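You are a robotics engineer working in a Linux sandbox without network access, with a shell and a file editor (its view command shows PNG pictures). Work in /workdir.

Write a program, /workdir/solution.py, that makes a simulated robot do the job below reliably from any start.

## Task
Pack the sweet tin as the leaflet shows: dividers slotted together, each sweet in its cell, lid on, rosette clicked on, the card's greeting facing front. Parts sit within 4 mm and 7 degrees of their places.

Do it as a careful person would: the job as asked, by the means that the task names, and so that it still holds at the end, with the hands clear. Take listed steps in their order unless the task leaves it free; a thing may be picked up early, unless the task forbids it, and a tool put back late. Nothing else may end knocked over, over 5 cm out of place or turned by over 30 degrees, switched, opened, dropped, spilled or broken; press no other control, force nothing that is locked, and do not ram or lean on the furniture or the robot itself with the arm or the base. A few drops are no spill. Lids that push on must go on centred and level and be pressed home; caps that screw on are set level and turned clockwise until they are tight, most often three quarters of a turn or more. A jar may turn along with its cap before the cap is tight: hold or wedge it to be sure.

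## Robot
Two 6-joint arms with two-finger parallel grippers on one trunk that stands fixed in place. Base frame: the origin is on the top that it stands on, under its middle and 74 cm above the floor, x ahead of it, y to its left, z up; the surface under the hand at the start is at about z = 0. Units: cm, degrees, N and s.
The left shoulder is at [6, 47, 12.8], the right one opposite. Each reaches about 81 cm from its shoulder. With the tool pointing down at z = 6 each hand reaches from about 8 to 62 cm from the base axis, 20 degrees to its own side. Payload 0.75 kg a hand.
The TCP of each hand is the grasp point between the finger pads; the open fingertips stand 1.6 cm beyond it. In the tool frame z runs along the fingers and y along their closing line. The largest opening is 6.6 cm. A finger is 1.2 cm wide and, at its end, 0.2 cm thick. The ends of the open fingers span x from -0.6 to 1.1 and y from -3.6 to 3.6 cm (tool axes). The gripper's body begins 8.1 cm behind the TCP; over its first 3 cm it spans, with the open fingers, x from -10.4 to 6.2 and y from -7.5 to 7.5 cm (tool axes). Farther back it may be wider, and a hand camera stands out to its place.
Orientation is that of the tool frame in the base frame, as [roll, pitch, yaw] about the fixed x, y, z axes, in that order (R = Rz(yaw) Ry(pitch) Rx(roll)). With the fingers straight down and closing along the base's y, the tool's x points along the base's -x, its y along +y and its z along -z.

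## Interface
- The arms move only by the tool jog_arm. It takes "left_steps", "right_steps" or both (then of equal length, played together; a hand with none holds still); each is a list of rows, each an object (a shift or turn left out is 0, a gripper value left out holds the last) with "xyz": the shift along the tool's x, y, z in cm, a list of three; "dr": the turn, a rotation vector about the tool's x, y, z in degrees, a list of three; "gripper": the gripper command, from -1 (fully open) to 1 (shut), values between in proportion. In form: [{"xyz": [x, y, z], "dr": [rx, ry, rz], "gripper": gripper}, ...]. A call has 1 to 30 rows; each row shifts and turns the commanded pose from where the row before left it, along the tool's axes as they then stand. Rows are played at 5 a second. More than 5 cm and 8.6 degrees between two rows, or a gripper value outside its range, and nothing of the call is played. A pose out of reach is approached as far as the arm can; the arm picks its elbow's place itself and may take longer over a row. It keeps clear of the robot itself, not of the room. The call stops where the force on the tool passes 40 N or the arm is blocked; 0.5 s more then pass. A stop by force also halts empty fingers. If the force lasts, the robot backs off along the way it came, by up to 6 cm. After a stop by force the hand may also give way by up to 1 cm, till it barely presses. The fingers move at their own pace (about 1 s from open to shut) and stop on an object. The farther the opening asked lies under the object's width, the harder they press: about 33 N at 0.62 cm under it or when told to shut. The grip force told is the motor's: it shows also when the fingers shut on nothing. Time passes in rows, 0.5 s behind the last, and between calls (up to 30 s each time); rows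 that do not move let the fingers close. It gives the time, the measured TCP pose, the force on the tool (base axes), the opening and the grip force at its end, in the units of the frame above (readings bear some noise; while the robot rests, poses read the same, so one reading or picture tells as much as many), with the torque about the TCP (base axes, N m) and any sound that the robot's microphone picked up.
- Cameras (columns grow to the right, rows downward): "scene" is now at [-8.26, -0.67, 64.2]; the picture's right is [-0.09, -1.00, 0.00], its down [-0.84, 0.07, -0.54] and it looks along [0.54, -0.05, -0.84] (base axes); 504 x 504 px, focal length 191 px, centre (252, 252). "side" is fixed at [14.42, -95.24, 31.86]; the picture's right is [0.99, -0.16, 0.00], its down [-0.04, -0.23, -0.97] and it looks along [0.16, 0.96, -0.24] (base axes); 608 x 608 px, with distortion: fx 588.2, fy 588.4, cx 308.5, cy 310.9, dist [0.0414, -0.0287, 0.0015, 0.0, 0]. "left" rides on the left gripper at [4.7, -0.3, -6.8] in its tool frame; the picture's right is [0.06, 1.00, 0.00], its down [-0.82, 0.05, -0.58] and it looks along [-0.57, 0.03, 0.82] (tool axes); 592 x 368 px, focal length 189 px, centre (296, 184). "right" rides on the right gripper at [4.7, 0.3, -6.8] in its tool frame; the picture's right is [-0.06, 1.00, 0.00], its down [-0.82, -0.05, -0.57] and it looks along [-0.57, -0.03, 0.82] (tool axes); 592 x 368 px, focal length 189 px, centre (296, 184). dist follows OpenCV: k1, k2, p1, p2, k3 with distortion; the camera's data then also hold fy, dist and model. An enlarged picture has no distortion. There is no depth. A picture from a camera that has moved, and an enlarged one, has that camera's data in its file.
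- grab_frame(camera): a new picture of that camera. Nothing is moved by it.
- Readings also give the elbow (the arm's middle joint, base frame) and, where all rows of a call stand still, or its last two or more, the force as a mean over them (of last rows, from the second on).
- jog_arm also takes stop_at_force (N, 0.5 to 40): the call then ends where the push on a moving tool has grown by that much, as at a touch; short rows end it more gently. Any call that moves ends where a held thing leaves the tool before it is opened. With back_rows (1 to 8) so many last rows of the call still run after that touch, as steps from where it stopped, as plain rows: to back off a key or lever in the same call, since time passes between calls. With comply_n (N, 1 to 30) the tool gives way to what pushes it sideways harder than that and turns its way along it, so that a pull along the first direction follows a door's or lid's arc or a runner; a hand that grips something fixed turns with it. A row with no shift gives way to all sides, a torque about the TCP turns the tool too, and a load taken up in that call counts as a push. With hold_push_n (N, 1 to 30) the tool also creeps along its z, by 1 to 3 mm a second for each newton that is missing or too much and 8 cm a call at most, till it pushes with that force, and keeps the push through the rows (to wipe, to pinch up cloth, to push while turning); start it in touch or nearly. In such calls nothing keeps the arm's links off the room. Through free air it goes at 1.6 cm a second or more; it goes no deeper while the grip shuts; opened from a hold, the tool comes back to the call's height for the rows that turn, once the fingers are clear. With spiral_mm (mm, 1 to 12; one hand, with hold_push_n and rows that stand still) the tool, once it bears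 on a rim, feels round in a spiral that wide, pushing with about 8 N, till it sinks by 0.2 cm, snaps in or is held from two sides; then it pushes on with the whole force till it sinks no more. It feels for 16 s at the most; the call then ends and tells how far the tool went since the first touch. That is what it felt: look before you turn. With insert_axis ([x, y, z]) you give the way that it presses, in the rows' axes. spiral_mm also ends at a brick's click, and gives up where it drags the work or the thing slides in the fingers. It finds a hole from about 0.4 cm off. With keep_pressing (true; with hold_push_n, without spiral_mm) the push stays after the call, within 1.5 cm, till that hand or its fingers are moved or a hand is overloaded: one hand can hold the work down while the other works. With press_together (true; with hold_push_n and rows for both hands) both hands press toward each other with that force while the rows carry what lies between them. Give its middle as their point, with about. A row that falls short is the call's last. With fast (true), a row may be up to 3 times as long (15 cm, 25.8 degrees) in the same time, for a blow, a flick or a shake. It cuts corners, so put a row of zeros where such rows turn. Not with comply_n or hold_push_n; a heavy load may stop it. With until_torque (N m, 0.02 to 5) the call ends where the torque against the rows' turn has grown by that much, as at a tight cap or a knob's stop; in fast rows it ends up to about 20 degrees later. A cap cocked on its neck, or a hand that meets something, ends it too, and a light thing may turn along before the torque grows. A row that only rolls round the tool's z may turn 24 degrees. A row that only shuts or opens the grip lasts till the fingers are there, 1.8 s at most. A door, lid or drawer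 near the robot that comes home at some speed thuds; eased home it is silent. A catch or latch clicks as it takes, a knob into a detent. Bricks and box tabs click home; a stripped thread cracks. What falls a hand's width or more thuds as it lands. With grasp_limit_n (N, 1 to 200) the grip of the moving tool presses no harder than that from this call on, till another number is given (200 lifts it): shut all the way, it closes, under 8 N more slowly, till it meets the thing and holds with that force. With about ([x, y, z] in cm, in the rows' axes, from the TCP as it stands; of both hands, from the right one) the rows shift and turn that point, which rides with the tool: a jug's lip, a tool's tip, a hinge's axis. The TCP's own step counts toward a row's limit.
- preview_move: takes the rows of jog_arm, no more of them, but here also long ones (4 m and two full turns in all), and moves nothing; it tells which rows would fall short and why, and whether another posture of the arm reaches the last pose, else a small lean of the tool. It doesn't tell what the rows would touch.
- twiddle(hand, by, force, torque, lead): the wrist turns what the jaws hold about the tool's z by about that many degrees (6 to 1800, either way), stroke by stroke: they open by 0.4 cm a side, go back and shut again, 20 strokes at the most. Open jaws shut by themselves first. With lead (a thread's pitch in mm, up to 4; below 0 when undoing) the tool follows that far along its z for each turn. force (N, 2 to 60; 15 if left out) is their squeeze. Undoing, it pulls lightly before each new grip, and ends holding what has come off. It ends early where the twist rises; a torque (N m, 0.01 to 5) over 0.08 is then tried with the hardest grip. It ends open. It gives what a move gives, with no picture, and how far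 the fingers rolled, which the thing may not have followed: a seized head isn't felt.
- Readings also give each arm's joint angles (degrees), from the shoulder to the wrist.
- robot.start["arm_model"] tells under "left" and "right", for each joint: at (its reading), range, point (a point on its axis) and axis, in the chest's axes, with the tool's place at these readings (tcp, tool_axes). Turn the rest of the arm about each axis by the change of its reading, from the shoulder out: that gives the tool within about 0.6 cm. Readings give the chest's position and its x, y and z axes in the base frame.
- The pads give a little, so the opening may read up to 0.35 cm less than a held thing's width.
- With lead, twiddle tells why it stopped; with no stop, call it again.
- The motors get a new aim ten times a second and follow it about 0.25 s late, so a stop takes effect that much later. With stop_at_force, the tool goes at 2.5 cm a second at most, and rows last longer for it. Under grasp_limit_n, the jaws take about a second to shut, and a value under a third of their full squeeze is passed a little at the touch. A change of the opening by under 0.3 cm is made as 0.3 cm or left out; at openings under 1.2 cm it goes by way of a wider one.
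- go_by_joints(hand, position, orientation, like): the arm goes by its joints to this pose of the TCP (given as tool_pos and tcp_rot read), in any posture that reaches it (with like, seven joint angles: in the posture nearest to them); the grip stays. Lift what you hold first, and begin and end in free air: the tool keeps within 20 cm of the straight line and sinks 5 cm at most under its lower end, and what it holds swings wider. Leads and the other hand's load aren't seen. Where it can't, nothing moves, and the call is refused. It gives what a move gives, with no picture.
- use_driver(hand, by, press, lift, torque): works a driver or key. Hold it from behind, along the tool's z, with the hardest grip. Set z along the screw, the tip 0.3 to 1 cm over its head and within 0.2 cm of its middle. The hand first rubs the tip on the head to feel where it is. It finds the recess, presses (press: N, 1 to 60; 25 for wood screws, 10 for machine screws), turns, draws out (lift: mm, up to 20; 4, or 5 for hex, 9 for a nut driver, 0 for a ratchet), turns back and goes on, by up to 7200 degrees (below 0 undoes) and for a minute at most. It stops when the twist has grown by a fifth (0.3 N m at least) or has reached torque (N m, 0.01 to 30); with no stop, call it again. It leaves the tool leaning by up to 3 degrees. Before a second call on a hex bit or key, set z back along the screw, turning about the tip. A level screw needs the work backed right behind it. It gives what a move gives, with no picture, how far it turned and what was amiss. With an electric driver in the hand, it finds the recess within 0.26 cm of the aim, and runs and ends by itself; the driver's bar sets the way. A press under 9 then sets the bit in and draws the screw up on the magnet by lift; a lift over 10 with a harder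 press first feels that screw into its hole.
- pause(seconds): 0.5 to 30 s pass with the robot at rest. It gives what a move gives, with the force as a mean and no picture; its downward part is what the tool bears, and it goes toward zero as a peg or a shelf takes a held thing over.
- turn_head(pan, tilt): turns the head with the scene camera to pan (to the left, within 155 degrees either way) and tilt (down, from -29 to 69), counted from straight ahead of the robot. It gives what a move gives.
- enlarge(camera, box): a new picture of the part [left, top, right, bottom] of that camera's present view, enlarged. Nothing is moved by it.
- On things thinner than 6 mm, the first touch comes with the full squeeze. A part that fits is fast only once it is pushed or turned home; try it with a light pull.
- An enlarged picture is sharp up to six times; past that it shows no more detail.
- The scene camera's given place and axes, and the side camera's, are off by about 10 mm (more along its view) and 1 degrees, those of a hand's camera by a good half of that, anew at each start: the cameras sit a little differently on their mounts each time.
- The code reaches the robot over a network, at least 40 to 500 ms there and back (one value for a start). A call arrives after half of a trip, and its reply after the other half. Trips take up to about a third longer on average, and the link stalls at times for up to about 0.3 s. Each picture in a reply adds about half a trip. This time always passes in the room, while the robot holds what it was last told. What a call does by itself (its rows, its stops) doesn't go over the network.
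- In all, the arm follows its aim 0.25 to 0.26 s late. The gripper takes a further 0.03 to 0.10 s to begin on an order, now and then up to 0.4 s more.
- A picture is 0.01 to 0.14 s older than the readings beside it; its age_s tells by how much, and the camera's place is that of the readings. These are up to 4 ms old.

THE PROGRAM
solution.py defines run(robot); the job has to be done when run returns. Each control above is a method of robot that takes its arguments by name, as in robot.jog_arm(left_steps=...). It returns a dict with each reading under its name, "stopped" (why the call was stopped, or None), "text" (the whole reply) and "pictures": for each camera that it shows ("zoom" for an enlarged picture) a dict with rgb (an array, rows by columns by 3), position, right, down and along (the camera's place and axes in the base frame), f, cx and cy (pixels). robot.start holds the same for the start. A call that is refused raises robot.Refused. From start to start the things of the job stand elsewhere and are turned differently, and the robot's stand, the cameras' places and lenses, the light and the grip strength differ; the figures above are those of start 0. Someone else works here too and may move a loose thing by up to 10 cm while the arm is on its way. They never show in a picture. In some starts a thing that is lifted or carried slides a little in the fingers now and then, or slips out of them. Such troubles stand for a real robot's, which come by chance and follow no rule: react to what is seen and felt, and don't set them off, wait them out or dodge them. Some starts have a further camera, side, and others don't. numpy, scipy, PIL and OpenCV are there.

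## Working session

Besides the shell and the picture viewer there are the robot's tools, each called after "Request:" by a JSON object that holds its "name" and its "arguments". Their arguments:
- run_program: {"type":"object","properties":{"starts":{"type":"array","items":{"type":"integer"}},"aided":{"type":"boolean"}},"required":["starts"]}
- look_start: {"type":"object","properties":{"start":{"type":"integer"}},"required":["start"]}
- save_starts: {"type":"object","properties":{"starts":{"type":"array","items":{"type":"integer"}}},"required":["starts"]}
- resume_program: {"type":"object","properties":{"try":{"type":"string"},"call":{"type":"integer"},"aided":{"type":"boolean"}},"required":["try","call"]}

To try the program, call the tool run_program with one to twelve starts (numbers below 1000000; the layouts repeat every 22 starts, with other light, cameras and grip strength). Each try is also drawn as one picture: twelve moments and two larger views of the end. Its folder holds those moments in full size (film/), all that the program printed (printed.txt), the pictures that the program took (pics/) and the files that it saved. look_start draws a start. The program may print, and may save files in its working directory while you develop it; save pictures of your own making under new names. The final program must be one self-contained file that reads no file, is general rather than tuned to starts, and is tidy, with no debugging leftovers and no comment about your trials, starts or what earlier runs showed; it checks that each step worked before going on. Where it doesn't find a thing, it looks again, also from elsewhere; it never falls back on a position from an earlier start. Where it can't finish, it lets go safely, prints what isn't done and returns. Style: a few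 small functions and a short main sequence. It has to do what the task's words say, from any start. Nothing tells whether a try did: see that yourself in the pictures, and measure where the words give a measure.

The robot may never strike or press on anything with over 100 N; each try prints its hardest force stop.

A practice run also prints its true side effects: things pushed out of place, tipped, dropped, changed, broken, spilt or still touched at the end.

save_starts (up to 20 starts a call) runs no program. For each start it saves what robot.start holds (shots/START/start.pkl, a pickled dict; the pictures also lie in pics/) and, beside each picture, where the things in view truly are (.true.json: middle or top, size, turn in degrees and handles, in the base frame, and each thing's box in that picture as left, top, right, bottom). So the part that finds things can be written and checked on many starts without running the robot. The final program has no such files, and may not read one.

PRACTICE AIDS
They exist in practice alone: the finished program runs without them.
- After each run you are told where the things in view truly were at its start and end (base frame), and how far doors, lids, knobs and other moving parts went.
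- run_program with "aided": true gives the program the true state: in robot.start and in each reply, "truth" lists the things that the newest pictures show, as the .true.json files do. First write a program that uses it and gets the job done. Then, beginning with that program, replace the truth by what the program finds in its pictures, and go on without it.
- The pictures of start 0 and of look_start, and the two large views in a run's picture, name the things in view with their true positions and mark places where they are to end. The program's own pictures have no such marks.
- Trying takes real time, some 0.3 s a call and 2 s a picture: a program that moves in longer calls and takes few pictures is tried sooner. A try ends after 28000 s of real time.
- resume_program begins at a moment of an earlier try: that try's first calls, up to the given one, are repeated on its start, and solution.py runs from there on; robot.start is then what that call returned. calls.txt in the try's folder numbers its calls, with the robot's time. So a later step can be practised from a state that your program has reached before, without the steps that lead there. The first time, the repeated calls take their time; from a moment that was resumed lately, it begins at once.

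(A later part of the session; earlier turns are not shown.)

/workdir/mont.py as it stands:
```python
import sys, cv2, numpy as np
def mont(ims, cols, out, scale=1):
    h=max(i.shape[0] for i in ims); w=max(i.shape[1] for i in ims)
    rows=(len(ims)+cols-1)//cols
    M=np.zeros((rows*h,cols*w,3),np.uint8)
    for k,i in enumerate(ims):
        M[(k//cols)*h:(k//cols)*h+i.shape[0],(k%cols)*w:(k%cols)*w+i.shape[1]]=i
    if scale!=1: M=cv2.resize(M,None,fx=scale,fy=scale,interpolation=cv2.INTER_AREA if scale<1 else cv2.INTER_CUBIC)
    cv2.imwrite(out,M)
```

View /workdir/v/a.png

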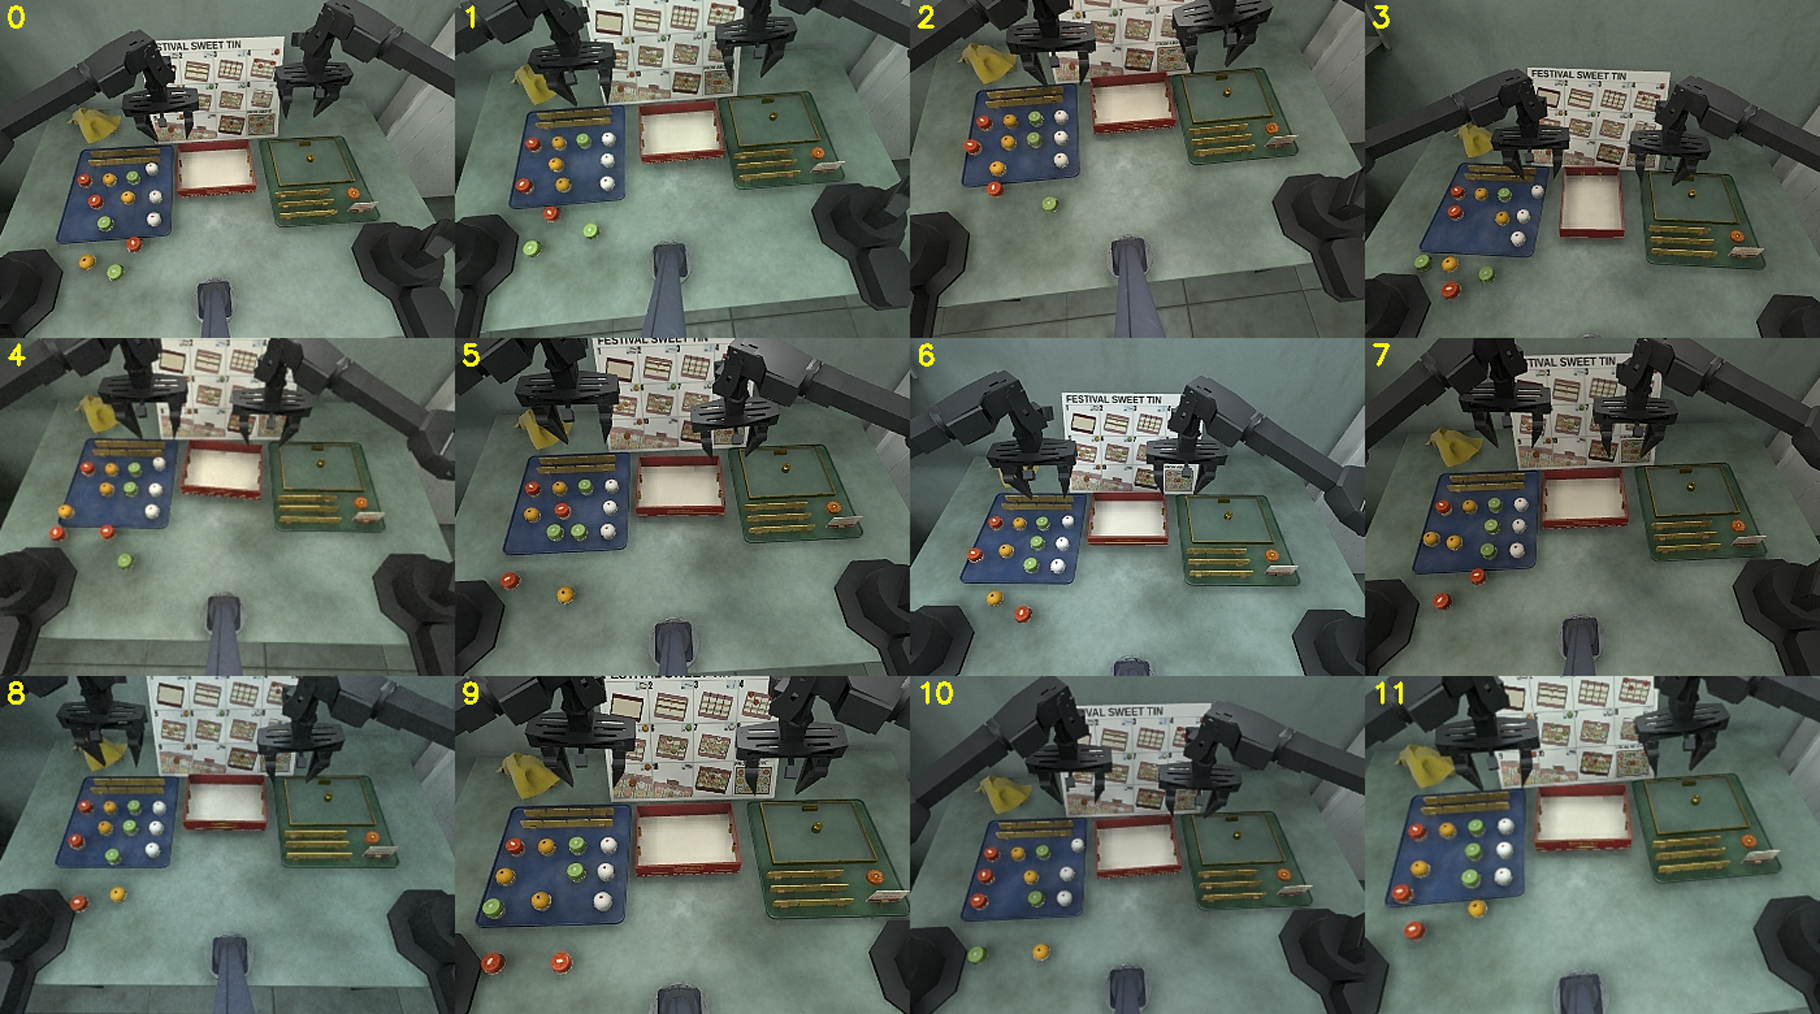

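View /workdir/v/b.png

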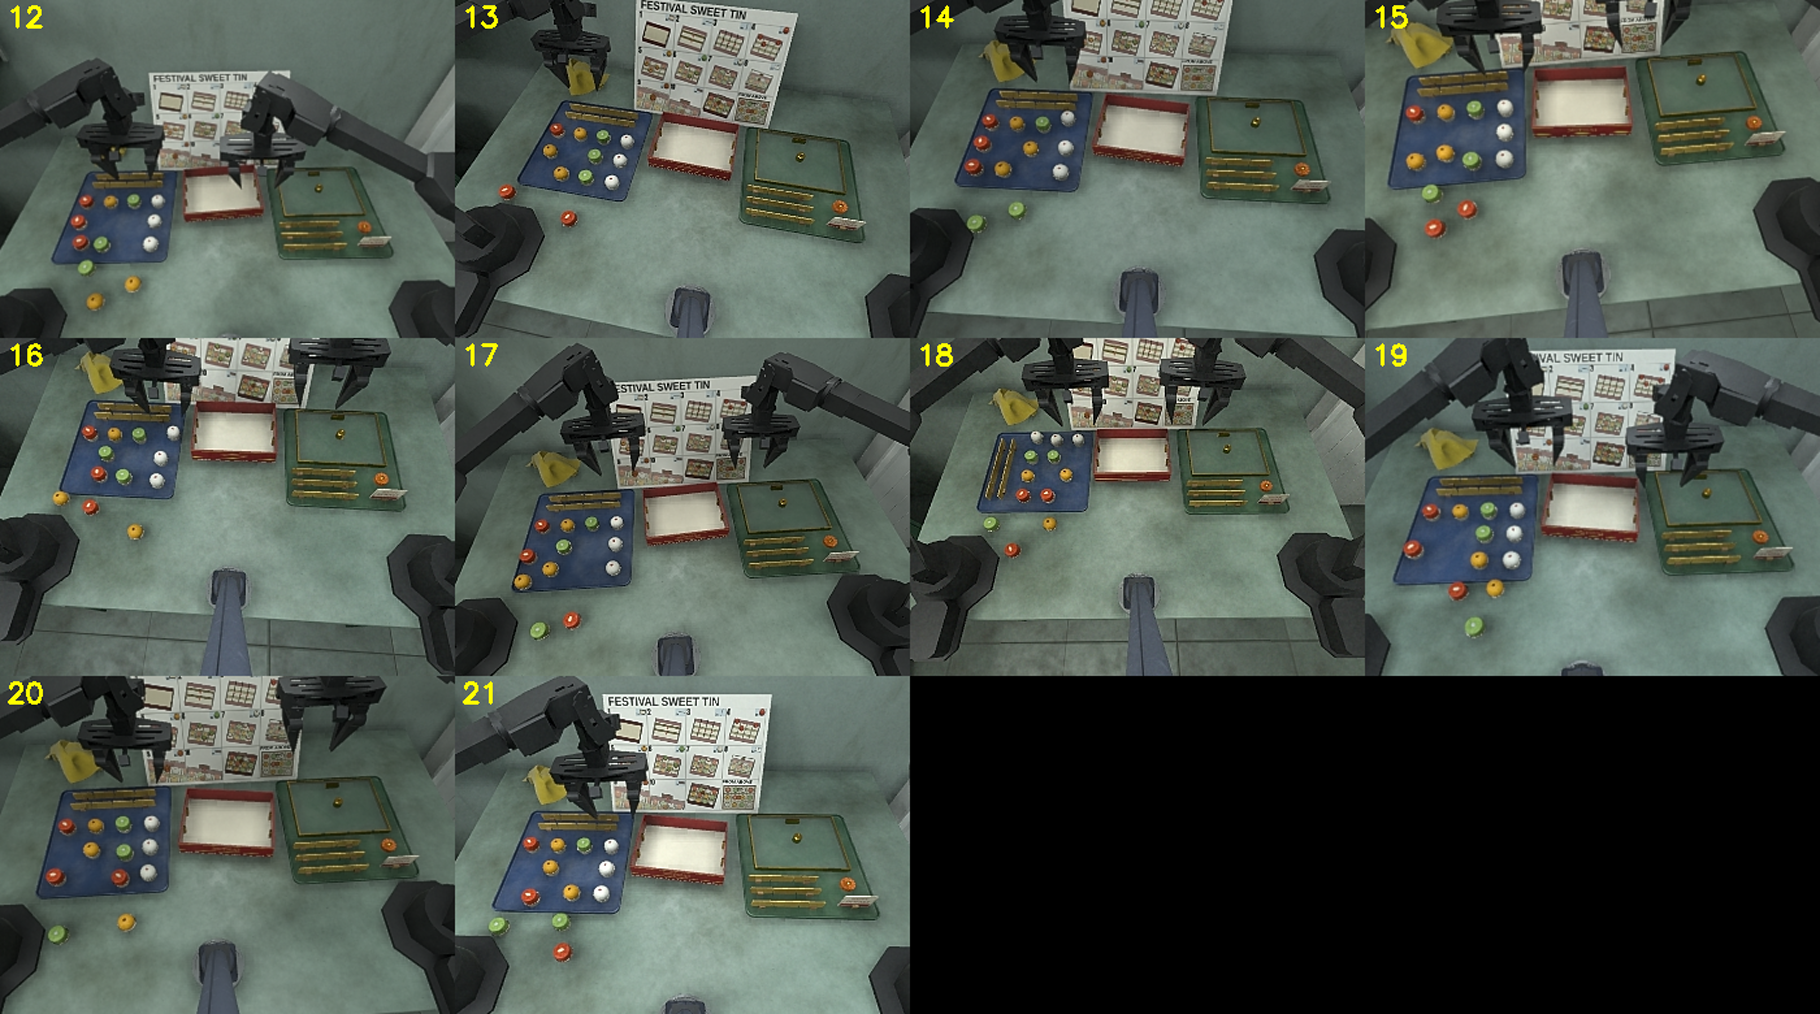

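```bash
cd /workdir; cat > solution.py <<'E'
import numpy as np, cv2, pickle, json, time
from scipy.spatial.transform import Rotation as Rot
def proj(p, X):
    d=np.asarray(X,float)-p['position']
    z=d@p['along']
    return np.array([p['cx']+p['f']*(d@p['right'])/z, p['cy']+p['f']*(d@p['down'])/z])
def run(robot):
    s=robot.start
    print([t['name'] for t in s.get('truth',[])] if isinstance(s.get('truth'),list) else s.get('truth'))
    r=robot.go_by_joints(hand='left',position=[30,42,25],orientation=[180,0,180])
    print(r['text'], list(r['pictures']))
    r=robot.go_by_joints(hand='right',position=[30,-45,25],orientation=[180,0,180])
    print(r['text'])
    r=robot.turn_head(pan=0,tilt=50)
    print(r['text'], list(r['pictures']))
    r=robot.grab_frame(camera='scene')
    print(r['text'], list(r['pictures']))
    p=r['pictures']['scene']
    for X,w in [((58,0,13),130),((58,0,13),84),((40,0,2),84),((40,-28,2),84),((25,-32,2),84),((35,26,2),120)]:
        u,v=proj(p,X)
        r=robot.enlarge(camera='scene',box=[int(u-w/2),int(v-w/2),int(u+w/2),int(v+w/2)])
        z=r['pictures']['zoom']
        print(r['text'],z['rgb'].shape,{k:v for k,v in z.items() if k!='rgb'})
    print(r.get('truth'))
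E
```

```text
(no output)
```

Request:
{"name": "run_program", "arguments": {"starts": [0,3,6], "aided": true}}

```text
start 0: the program ran to its end; ended at 6 s after 10 calls; force stops 0; side effects: none; picture: runs/003_start0/film.png
truly, at the start (base frame, cm): sweet tin middle [37.6, -2.7, 2.3], turned -90.0 degrees; long divider middle [42.8, 25.5, 1.6], turned -90.0 degrees; long divider middle [46.3, 25.5, 1.6], turned -90.0 degrees; short divider middle [20.2, -27.6, 1.6], turned -90.0 degrees; short divider middle [23.6, -27.6, 1.6], turned -90.0 degrees; short divider middle [27.0, -27.6, 1.6], turned -90.0 degrees; carrot barfi middle [28.3, 31.4, 2.1], turned 180.0 degrees; pista peda middle [8.5, 23.3, 1.7], turned 55.0 degrees; coconut laddoo middle [21.8, 15.0, 2.1], turned 98.0 degrees; carrot barfi middle [15.1, 19.5, 1.7], turned -160.0 degrees; besan laddoo middle [11.7, 30.7, 1.7], turned 67.0 degrees; carrot barfi middle [35.8, 36.0, 2.1], turned 51.0 degrees; besan laddoo middle [29.1, 22.8, 2.1], turned 87.0 degrees; pista peda middle [21.4, 27.7, 2.1], turned 114.0 degrees; coconut laddoo middle [28.8, 15.0, 2.1], turned 4.0 degrees; besan laddoo middle [35.8, 29.0, 2.1], turned 98.0 degrees
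truly, at the end (base frame, cm): sweet tin middle [37.6, -2.7, 2.3], turned -90.0 degrees; long divider middle [42.8, 25.5, 1.6], turned -90.0 degrees; long divider middle [46.3, 25.5, 1.6], turned -90.0 degrees; short divider middle [20.2, -27.6, 1.6], turned -90.0 degrees; short divider middle [23.6, -27.6, 1.6], turned -90.0 degrees; short divider middle [27.0, -27.6, 1.6], turned -90.0 degrees; carrot barfi middle [28.3, 31.4, 2.1], turned 180.0 degrees; pista peda middle [8.5, 23.3, 1.7], turned 55.0 degrees; coconut laddoo middle [21.8, 15.0, 2.1], turned 98.0 degrees; carrot barfi middle [15.1, 19.5, 1.7], turned -160.0 degrees; besan laddoo middle [11.7, 30.7, 1.7], turned 67.0 degrees; carrot barfi middle [35.8, 36.0, 2.1], turned 51.0 degrees; besan laddoo middle [29.1, 22.8, 2.1], turned 87.0 degrees; pista peda middle [21.4, 27.7, 2.1], turned 114.0 degrees; coconut laddoo middle [28.8, 15.0, 2.1], turned 4.0 degrees; besan laddoo middle [35.8, 29.0, 2.1], turned 98.0 degrees
00e-04, -7.671e-01]), 'f': 1143.6, 'cx': -270.0, 'cy': -6.0, 'age_s': 0.045}
4.20 times; it has an f, cx and cy of its own (504, 504, 3) {'position': array([-7.340e+00, -1.000e-02,  6.524e+01]), 'right': array([-9.e-04, -1.e+00,  0.e+00]), 'down': array([-7.671e-01,  7.000e-04, -6.415e-01]), 'along': array([ 6.415e-01, -5.000e-04, -7.671e-01]), 'f': 800.5, 'cx': 529.2, 'cy': 168.0, 'age_s': 0.029}
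[{'name': 'sweet tin', 'centre': [37.6, -2.7, 2.3], 'size': [22.6, 17.1, 4.6], 'yaw': -90.0, 'tilt': 0, 'foot_top_z': [0.0, 4.6]}, {'name': 'long divider', 'centre': [42.8, 25.5, 1.6], 'size': [21.8, 0.2, 2.4], 'yaw': -90.0, 'tilt': 0, 'foot_top_z': [0.4, 2.8]}, {'name': 'long divider', 'centre': [46.3, 25.5, 1.6], 'size': [21.8, 0.2, 2.4], 'yaw': -90.0, 'tilt': 0, 'foot_top_z': [0.4, 2.8]}, {'name': 'short divider', 'centre': [20.2, -27.6, 1.6], 'size': [16.3, 0.2, 2.4], 'yaw': -90.0, 'tilt': 0, 'foot_top_z': [0.4, 2.8]}, {'name': 'short divider', 'centre': [23.6, -27.6, 1.6], 'size': [16.3, 0.2, 2.4], 'yaw': -90.0, 'tilt': 0, 'foot_top_z': [0.4, 2.8]}, {'name': 'short divider', 'centre': [27.0, -27.6, 1.6], 'size': [16.3, 0.2, 2.4], 'yaw': -90.0, 'tilt': 0, 'foot_top_z': [0.4, 2.8]}, {'name': 'carrot barfi', 'centre': [28.3, 31.4, 2.1], 'size': [3.8, 3.8, 3.3], 'yaw': 180.0, 'tilt': 0, 'foot_top_z': [0.4, 3.7]}, {'name': 'pista peda', 'centre': [8.5, 23.3, 1.7], 'size': [3.8, 3.8, 3.3], 'yaw': 55.0, 'tilt': 0, 'foot_top_z': [0.0, 3.3]}, {'name': 'coconut laddoo', 'centre': [21.8, 15.0, 2.1], 'size': [3.8, 3.8, 3.3], 'yaw': 98.0, 'tilt': 0, 'foot_top_z': [0.4, 3.7]}, {'name': 'carrot barfi', 'centre': [15.1, 19.5, 1.7], 'size': [3.8, 3.8, 3.3], 'yaw': -160.0, 'tilt': 0, 'foot_top_z': [0.0, 3.3]}, {'name': 'besan laddoo', 'centre': [11.7, 30.7, 1.7], 'size': [3.8, 3.8, 3.3], 'yaw': 67.0, 'tilt': 0, 'foot_top_z': [0.0, 3.3]}, {'name': 'carrot barfi', 'centre': [35.8, 36.0, 2.1], 'size': [3.8, 3.8, 3.3], 'yaw': 51.0, 'tilt': 0, 'foot_top_z': [0.4, 3.7]}, {'name': 'besan laddoo', 'centre': [29.1, 22.8, 2.1], 'size': [3.8, 3.8, 3.3], 'yaw': 87.0, 'tilt': 0, 'foot_top_z': [0.4, 3.7]}, {'name': 'pista peda', 'centre': [21.4, 27.7, 2.1], 'size': [3.8, 3.8, 3.3], 'yaw': 114.0, 'tilt':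 0, 'foot_top_z': [0.4, 3.7]}, {'name': 'coconut laddoo', 'centre': [28.8, 15.0, 2.1], 'size': [3.8, 3.8, 3.3], 'yaw': 4.0, 'tilt': 0, 'foot_top_z': [0.4, 3.7]}, {'name': 'besan laddoo', 'centre': [35.8, 29.0, 2.1], 'size': [3.8, 3.8, 3.3], 'yaw': 98.0, 'tilt': 0, 'foot_top_z': [0.4, 3.7]}]

start 3: the program ran to its end; ended at 5 s after 10 calls; force stops 0; side effects: none; picture: runs/003_start3/film.png
truly, at the start (base frame, cm): sweet tin middle [40.2, 1.2, 2.3], turned 3.0 degrees; long divider middle [47.8, 30.5, 1.6], turned -90.0 degrees; long divider middle [51.3, 30.5, 1.6], turned -90.0 degrees; short divider middle [25.3, -23.0, 1.6], turned -90.0 degrees; short divider middle [28.7, -23.0, 1.6], turned -90.0 degrees; short divider middle [32.1, -23.0, 1.6], turned -90.0 degrees; carrot barfi middle [33.7, 39.1, 2.1], turned 152.0 degrees; pista peda middle [18.9, 41.8, 1.7], turned -71.0 degrees; coconut laddoo middle [26.8, 20.0, 2.1], turned 98.0 degrees; carrot barfi middle [12.7, 32.5, 1.7], turned -79.0 degrees; besan laddoo middle [19.0, 35.2, 1.7], turned 119.0 degrees; carrot barfi middle [40.8, 41.0, 2.1], turned 51.0 degrees; besan laddoo middle [32.8, 25.6, 2.1], turned 0.0 degrees; pista peda middle [16.8, 25.3, 1.7], turned 147.0 degrees; coconut laddoo middle [33.8, 20.0, 2.1], turned 4.0 degrees; besan laddoo middle [40.8, 34.0, 2.1], turned 98.0 degrees
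truly, at the end (base frame, cm): sweet tin middle [40.2, 1.2, 2.3], turned 3.0 degrees; long divider middle [47.8, 30.5, 1.6], turned -90.0 degrees; long divider middle [51.3, 30.5, 1.6], turned -90.0 degrees; short divider middle [25.3, -23.0, 1.6], turned -90.0 degrees; short divider middle [28.7, -23.0, 1.6], turned -90.0 degrees; short divider middle [32.1, -23.0, 1.6], turned -90.0 degrees; carrot barfi middle [33.7, 39.1, 2.1], turned 152.0 degrees; pista peda middle [18.9, 41.8, 1.7], turned -71.0 degrees; coconut laddoo middle [26.8, 20.0, 2.1], turned 98.0 degrees; carrot barfi middle [12.7, 32.5, 1.7], turned -79.0 degrees; besan laddoo middle [19.0, 35.2, 1.7], turned 119.0 degrees; carrot barfi middle [40.8, 41.0, 2.1], turned 51.0 degrees; besan laddoo middle [32.8, 25.6, 2.1], turned 0.0 degrees; pista peda middle [16.8, 25.3, 1.7], turned 147.0 degrees; coconut laddoo middle [33.8, 20.0, 2.1], turned 4.0 degrees; besan laddoo middle [40.8, 34.0, 2.1], turned 98.0 degrees
ng': array([ 0.6424, -0.0009, -0.7664]), 'f': 1259.7, 'cx': -324.0, 'cy': -30.0, 'age_s': 0.047}
4.20 times; it has an f, cx and cy of its own (504, 504, 3) {'position': array([-7.340e+00, -2.000e-02,  6.525e+01]), 'right': array([-0.0014, -1.    ,  0.    ]), 'down': array([-0.7664,  0.0011, -0.6424]), 'along': array([ 0.6424, -0.0009, -0.7664]), 'f': 881.8, 'cx': 558.6, 'cy': 159.6, 'age_s': 0.044}
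[{'name': 'sweet tin', 'centre': [40.2, 1.2, 2.3], 'size': [22.6, 17.1, 4.6], 'yaw': 3.0, 'tilt': 0, 'foot_top_z': [0.0, 4.6]}, {'name': 'long divider', 'centre': [47.8, 30.5, 1.6], 'size': [21.8, 0.2, 2.4], 'yaw': -90.0, 'tilt': 0, 'foot_top_z': [0.4, 2.8]}, {'name': 'long divider', 'centre': [51.3, 30.5, 1.6], 'size': [21.8, 0.2, 2.4], 'yaw': -90.0, 'tilt': 0, 'foot_top_z': [0.4, 2.8]}, {'name': 'short divider', 'centre': [25.3, -23.0, 1.6], 'size': [16.3, 0.2, 2.4], 'yaw': -90.0, 'tilt': 0, 'foot_top_z': [0.4, 2.8]}, {'name': 'short divider', 'centre': [28.7, -23.0, 1.6], 'size': [16.3, 0.2, 2.4], 'yaw': -90.0, 'tilt': 0, 'foot_top_z': [0.4, 2.8]}, {'name': 'short divider', 'centre': [32.1, -23.0, 1.6], 'size': [16.3, 0.2, 2.4], 'yaw': -90.0, 'tilt': 0, 'foot_top_z': [0.4, 2.8]}, {'name': 'carrot barfi', 'centre': [33.7, 39.1, 2.1], 'size': [3.8, 3.8, 3.3], 'yaw': 152.0, 'tilt': 0, 'foot_top_z': [0.4, 3.7]}, {'name': 'pista peda', 'centre': [18.9, 41.8, 1.7], 'size': [3.8, 3.8, 3.3], 'yaw': -71.0, 'tilt': 0, 'foot_top_z': [0.0, 3.3]}, {'name': 'coconut laddoo', 'centre': [26.8, 20.0, 2.1], 'size': [3.8, 3.8, 3.3], 'yaw': 98.0, 'tilt': 0, 'foot_top_z': [0.4, 3.7]}, {'name': 'carrot barfi', 'centre': [12.7, 32.5, 1.7], 'size': [3.8, 3.8, 3.3], 'yaw': -79.0, 'tilt': 0, 'foot_top_z': [0.0, 3.3]}, {'name': 'besan laddoo', 'centre': [19.0, 35.2, 1.7], 'size': [3.8, 3.8, 3.3], 'yaw': 119.0, 'tilt': 0, 'foot_top_z': [0.0, 3.3]}, {'name': 'carrot barfi', 'centre': [40.8, 41.0, 2.1], 'size': [3.8, 3.8, 3.3], 'yaw': 51.0, 'tilt': 0, 'foot_top_z': [0.4, 3.7]}, {'name': 'besan laddoo', 'centre': [32.8, 25.6, 2.1], 'size': [3.8, 3.8, 3.3], 'yaw': 0.0, 'tilt': 0, 'foot_top_z': [0.4, 3.7]}, {'name': 'pista peda', 'centre': [16.8, 25.3, 1.7], 'size': [3.8, 3.8, 3.3], 'yaw': 147.0, 'tilt':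 0, 'foot_top_z': [0.0, 3.3]}, {'name': 'coconut laddoo', 'centre': [33.8, 20.0, 2.1], 'size': [3.8, 3.8, 3.3], 'yaw': 4.0, 'tilt': 0, 'foot_top_z': [0.4, 3.7]}, {'name': 'besan laddoo', 'centre': [40.8, 34.0, 2.1], 'size': [3.8, 3.8, 3.3], 'yaw': 98.0, 'tilt': 0, 'foot_top_z': [0.4, 3.7]}]

start 6: the program ran to its end; ended at 6 s after 10 calls; force stops 0; side effects: none; picture: runs/003_start6/film.png
truly, at the start (base frame, cm): sweet tin middle [43.1, 1.7, 2.3], turned -89.0 degrees; long divider middle [47.8, 30.5, 1.6], turned -90.0 degrees; long divider middle [51.3, 30.5, 1.6], turned -90.0 degrees; short divider middle [25.3, -23.0, 1.6], turned -90.0 degrees; short divider middle [28.7, -23.0, 1.6], turned -90.0 degrees; short divider middle [32.1, -23.0, 1.6], turned -90.0 degrees; carrot barfi middle [29.7, 43.0, 2.1], turned -114.0 degrees; pista peda middle [26.8, 27.0, 2.1], turned 4.0 degrees; coconut laddoo middle [26.8, 20.0, 2.1], turned 98.0 degrees; carrot barfi middle [13.9, 25.9, 1.7], turned 0.0 degrees; besan laddoo middle [17.9, 34.0, 1.7], turned 174.0 degrees; carrot barfi middle [40.8, 41.0, 2.1], turned 51.0 degrees; besan laddoo middle [31.3, 35.2, 2.1], turned -129.0 degrees; pista peda middle [33.8, 27.0, 2.1], turned -121.0 degrees; coconut laddoo middle [33.8, 20.0, 2.1], turned 4.0 degrees; besan laddoo middle [40.8, 34.0, 2.1], turned 98.0 degrees
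truly, at the end (base frame, cm): sweet tin middle [43.1, 1.7, 2.3], turned -89.0 degrees; long divider middle [47.8, 30.5, 1.6], turned -90.0 degrees; long divider middle [51.3, 30.5, 1.6], turned -90.0 degrees; short divider middle [25.3, -23.0, 1.6], turned -90.0 degrees; short divider middle [28.7, -23.0, 1.6], turned -90.0 degrees; short divider middle [32.1, -23.0, 1.6], turned -90.0 degrees; carrot barfi middle [29.7, 43.0, 2.1], turned -114.0 degrees; pista peda middle [26.8, 27.0, 2.1], turned 4.0 degrees; coconut laddoo middle [26.8, 20.0, 2.1], turned 98.0 degrees; carrot barfi middle [13.9, 25.9, 1.7], turned 0.0 degrees; besan laddoo middle [17.9, 34.0, 1.7], turned 174.0 degrees; carrot barfi middle [40.8, 41.0, 2.1], turned 51.0 degrees; besan laddoo middle [31.3, 35.2, 2.1], turned -129.0 degrees; pista peda middle [33.8, 27.0, 2.1], turned -121.0 degrees; coconut laddoo middle [33.8, 20.0, 2.1], turned 4.0 degrees; besan laddoo middle [40.8, 34.0, 2.1], turned 98.0 degrees
1, -7.000e-04, -7.649e-01]), 'f': 1232.4, 'cx': -312.0, 'cy': -30.0, 'age_s': 0.109}
4.20 times; it has an f, cx and cy of its own (504, 504, 3) {'position': array([-7.320e+00, -1.000e-02,  6.527e+01]), 'right': array([-0.0011, -1.    ,  0.    ]), 'down': array([-0.7649,  0.0008, -0.6441]), 'along': array([ 6.441e-01, -7.000e-04, -7.649e-01]), 'f': 862.7, 'cx': 550.2, 'cy': 159.6, 'age_s': 0.113}
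[{'name': 'sweet tin', 'centre': [43.1, 1.7, 2.3], 'size': [22.6, 17.1, 4.6], 'yaw': -89.0, 'tilt': 0, 'foot_top_z': [0.0, 4.6]}, {'name': 'long divider', 'centre': [47.8, 30.5, 1.6], 'size': [21.8, 0.2, 2.4], 'yaw': -90.0, 'tilt': 0, 'foot_top_z': [0.4, 2.8]}, {'name': 'long divider', 'centre': [51.3, 30.5, 1.6], 'size': [21.8, 0.2, 2.4], 'yaw': -90.0, 'tilt': 0, 'foot_top_z': [0.4, 2.8]}, {'name': 'short divider', 'centre': [25.3, -23.0, 1.6], 'size': [16.3, 0.2, 2.4], 'yaw': -90.0, 'tilt': 0, 'foot_top_z': [0.4, 2.8]}, {'name': 'short divider', 'centre': [28.7, -23.0, 1.6], 'size': [16.3, 0.2, 2.4], 'yaw': -90.0, 'tilt': 0, 'foot_top_z': [0.4, 2.8]}, {'name': 'short divider', 'centre': [32.1, -23.0, 1.6], 'size': [16.3, 0.2, 2.4], 'yaw': -90.0, 'tilt': 0, 'foot_top_z': [0.4, 2.8]}, {'name': 'carrot barfi', 'centre': [29.7, 43.0, 2.1], 'size': [3.8, 3.8, 3.3], 'yaw': -114.0, 'tilt': 0, 'foot_top_z': [0.4, 3.7]}, {'name': 'pista peda', 'centre': [26.8, 27.0, 2.1], 'size': [3.8, 3.8, 3.3], 'yaw': 4.0, 'tilt': 0, 'foot_top_z': [0.4, 3.7]}, {'name': 'coconut laddoo', 'centre': [26.8, 20.0, 2.1], 'size': [3.8, 3.8, 3.3], 'yaw': 98.0, 'tilt': 0, 'foot_top_z': [0.4, 3.7]}, {'name': 'carrot barfi', 'centre': [13.9, 25.9, 1.7], 'size': [3.8, 3.8, 3.3], 'yaw': 0.0, 'tilt': 0, 'foot_top_z': [0.0, 3.3]}, {'name': 'besan laddoo', 'centre': [17.9, 34.0, 1.7], 'size': [3.8, 3.8, 3.3], 'yaw': 174.0, 'tilt': 0, 'foot_top_z': [0.0, 3.3]}, {'name': 'carrot barfi', 'centre': [40.8, 41.0, 2.1], 'size': [3.8, 3.8, 3.3], 'yaw': 51.0, 'tilt': 0, 'foot_top_z': [0.4, 3.7]}, {'name': 'besan laddoo', 'centre': [31.3, 35.2, 2.1], 'size': [3.8, 3.8, 3.3], 'yaw': -129.0, 'tilt': 0, 'foot_top_z': [0.4, 3.7]}, {'name': 'pista peda', 'centre': [33.8, 27.0, 2.1], 'size': [3.8, 3.8, 3.3], 'yaw': -121.0,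 'tilt': 0, 'foot_top_z': [0.4, 3.7]}, {'name': 'coconut laddoo', 'centre': [33.8, 20.0, 2.1], 'size': [3.8, 3.8, 3.3], 'yaw': 4.0, 'tilt': 0, 'foot_top_z': [0.4, 3.7]}, {'name': 'besan laddoo', 'centre': [40.8, 34.0, 2.1], 'size': [3.8, 3.8, 3.3], 'yaw': 98.0, 'tilt': 0, 'foot_top_z': [0.4, 3.7]}]
```

```bash
cd /workdir; ls runs/003_start0 runs/003_start0/pics; head -c 2500 runs/003_start0/printed.txt | tail -c 2200; cat runs/003_start0/calls.txt; python3 -c "
import cv2,glob
from mont import mont
ims=[]
for s in (0,3,6):
    fs=sorted(glob.glob(f'runs/003_start{s}/pics/*zoom*.png'))
    ims+= [cv2.imread(fs[1])]
mont(ims,3,'v/a.png',1.3)
fs=sorted(glob.glob(f'runs/003_start3/pics/*zoom*.png'))
mont([cv2.imread(f) for f in fs[2:]],2,'v/b.png',1.5)
"
```

```text
runs/003_start0:
calls.txt
film
film.png
pics
printed.txt
solution.py

runs/003_start0/pics:
000_left.json
000_left.png
000_right.json
000_right.png
000_scene.json
000_scene.png
000_side.json
000_side.png
004_scene.json
004_scene.png
005_zoom.json
005_zoom.png
006_zoom.json
006_zoom.png
007_zoom.json
007_zoom.png
008_zoom.json
008_zoom.png
009_zoom.json
009_zoom.png
010_zoom.json
010_zoom.png
47]
left_tcp_rot: [179.9, -1.2, -180.0]
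left_ft_force: [6.7, -1.4, 4.1]
left_moment: [-0.02, 0.16, -0.01]
left_grip_width: 6.6
left_finger_force: 0.1
left_joint angles: [11.9, -20.2, 0.0, 107.4, 0.1, 93.9, 11.9]
left_elbow: [1.31, 48.01, 42.99]
right_tool_pos: [35.3, -22.54, 25.2]
right_tcp_rot: [-179.6, -0.3, -179.9]
right_ft_force: [1.4, 0.4, 0.8]
right_moment: [-0.1, 0.17, 0.01]
right_grip_width: 6.6
right_finger_force: 0.0
right_joint angles: [39.9, 4.9, 0.0, 79.4, 0.0, 96.2, 39.7]
right_elbow: [12.49, -41.59, 42.18]
chest position: [-0.01, -0.01, 12.79]
chest axes: [[1.0, 0.0001, 0.0], [-0.0001, 1.0, 0.0], [0.0, 0.0, 1.0]]
head pan, tilt: [-4.9, 57.4] []
time: 3.3
left_tool_pos: [30.21, 41.87, 24.47]
left_tcp_rot: [179.9, -1.1, -179.9]
left_ft_force: [5.3, -1.5, 3.7]
left_moment: [-0.04, 0.11, 0.01]
left_grip_width: 6.6
left_finger_force: 0.0
left_joint angles: [11.9, -20.3, 0.0, 107.6, 0.1, 93.9, 11.9]
left_elbow: [1.31, 48.01, 42.99]
right_tool_pos: [30.2, -44.84, 24.51]
right_tcp_rot: [180.0, -1.2, -179.9]
right_ft_force: [4.9, 0.3, 2.3]
right_moment: [0.01, 0.22, -0.05]
right_grip_width: 6.6
right_finger_force: 0.1
right_joint angles: [5.0, -21.0, 0.0, 108.1, 0.1, 94.2, 4.8]
right_elbow: [0.79, -47.52, 42.9]
chest position: [-0.01, -0.01, 12.79]
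chest axes: [[1.0, -0.0001, 0.0], [0.0001, 1.0, 0.0], [0.0, 0.0, 1.0]]
head pan, tilt: [-4.9, 57.4]
time: 4.5
left_tool_pos: [30.2, 41.88, 24.46]
left_tcp_rot: [179.9, -1.1, -179.9]
left_ft_force: [5.0, -2.0, 1.4]
left_moment: [-0.03, 0.05, -0.01]
left_grip_width: 6.6
left_finger_force: 0.1
left_joint angles: [11.9, -20.3, 0.0, 107.6, 0.1, 93.9, 11.9]
left_elbow: [1.31, 48.01, 42.99]
right_tool_pos: [30.16, -44.88, 24.5]
right_tcp_rot: [180.0, -1.2, 180.0]
right_ft_force: [5.5, 0.8, 3.2]
right_moment: [-0.01, 0.25, -0.01]
right_grip_width: 6.6
right_finger_force: 0.0
right_joint angles: [4.9, -21.1, 0.0, 108.2, 0.1, 94.2, 4.8]
right_elbow: [0.8, -47.4, 42.89]
chest position: [-0.01, -0.01, 12.79]
chest axes: [[1.0, 0.0, 0.0], [0.0, 1.0, 0.0], [0.0, 0.0, 1.0]]
head pan, tilt: [-0.1, 50.1] []
taken ['scene']
3.88 times; it has an f, cx and cy of its own (504, 504, 3) {'position': array([-7.340e+00, -1.000e-02,  6.1 1.8 s go_by_joints
2 3.3 s go_by_joints
3 4.5 s turn_head
4 4.6 s grab_frame
5 4.8 s enlarge
6 5.0 s enlarge
7 5.1 s enlarge
8 5.3 s enlarge
9 5.4 s enlarge
10 5.6 s enlarge
```

View /workdir/v/a.png

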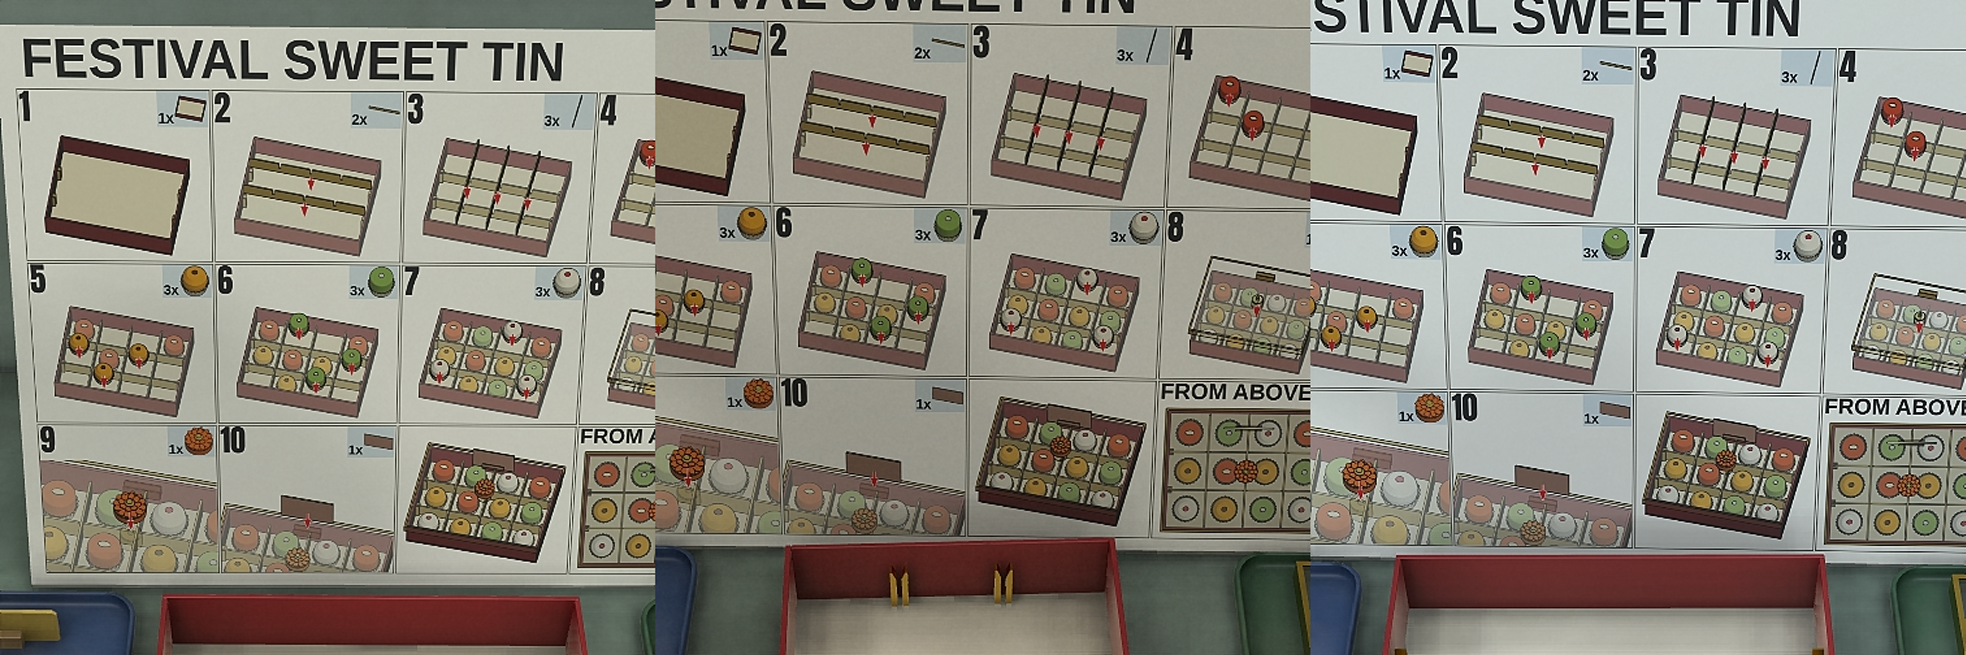

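View /workdir/v/b.png

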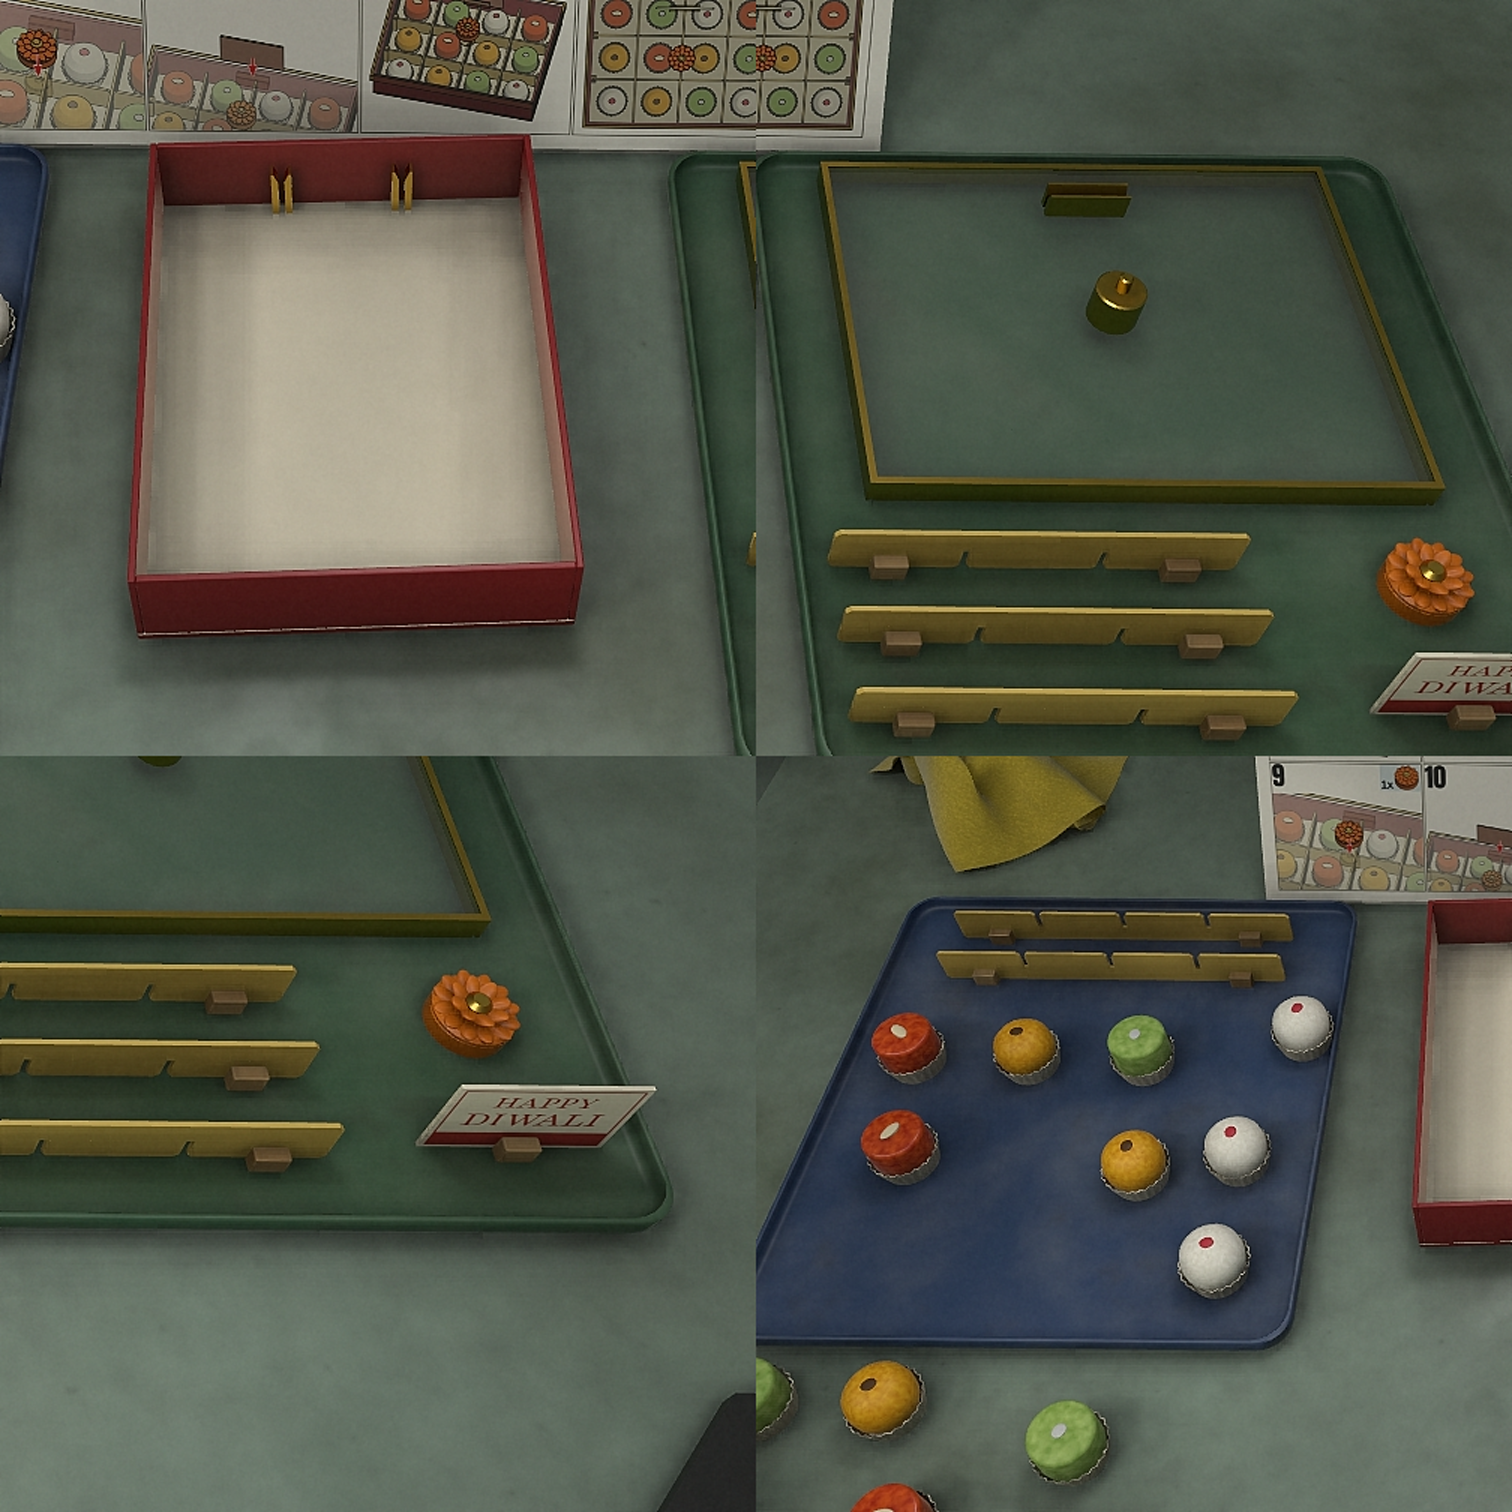

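```bash
cd /workdir; cat > solution.py <<'E'
import numpy as np, cv2, pickle, json, time, os
from scipy.spatial.transform import Rotation as Rot
def show(r,h,tag=''):
    print(tag,r['time'],r[h+'_tool_pos'],r[h+'_tcp_rot'],r[h+'_ft_force'],r[h+'_joint angles'],r[h+'_grip_width'],r['stopped'],list(r['pictures']))
def run(robot):
    print(os.getcwd(), os.path.exists('/workdir/mont.py'), [m for m in dir(robot) if not m.startswith('_')])
    r=robot.go_by_joints(hand='right',position=[30,-45,25],orientation=[180,0,180])
    r=robot.go_by_joints(hand='left',position=[35,0,14],orientation=[180,0,180]); show(r,'left','go')
    for k in range(3):
        r=robot.jog_arm(left_steps=[{}]); show(r,'left','zero')
    print(r['text']); print([k for k in r])
    for ax in range(3):
        for sg in (1,-1):
            for k in range(6):
                d=[0,0,0]; d[ax]=0.1*sg
                r=robot.jog_arm(left_steps=[{'xyz':d}]); show(r,'left',str(d))
    for sg in (1,-1):
        for k in range(4):
            r=robot.jog_arm(left_steps=[{'dr':[0,0,0.5*sg]}]); show(r,'left','rz')
    r=robot.jog_arm(left_steps=[{'xyz':[0,0,2]}]*2); show(r,'left','down4')
    r=robot.pause(seconds=1); show(r,'left','pause')
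    r=robot.jog_arm(left_steps=[{'xyz':[0,0,-2]}]*2); show(r,'left','up4')
    r=robot.pause(seconds=1); show(r,'left','pause')
    r=robot.jog_arm(left_steps=[{'xyz':[0,2,0]}]*2); show(r,'left','y4')
    r=robot.jog_arm(left_steps=[{'xyz':[0,-2,0]}]*2); show(r,'left','y-4')
    r=robot.jog_arm(left_steps=[{'xyz':[2,0,0]}]*2); show(r,'left','x4')
    r=robot.jog_arm(left_steps=[{'xyz':[-2,0,0]}]*2); show(r,'left','x-4')
    r=robot.grab_frame(camera='left')
    r=robot.enlarge(camera='left',box=[196,100,396,260])
    print(r['pictures']['zoom']['rgb'].shape, r['text'])
    r=robot.jog_arm(left_steps=[{'gripper':1}]); show(r,'left','shut')
    r=robot.grab_frame(camera='left')
    r=robot.enlarge(camera='left',box=[246,140,346,240])
    print(r['pictures']['zoom']['rgb'].shape, r['text'])
E
```

```text
(no output)
```

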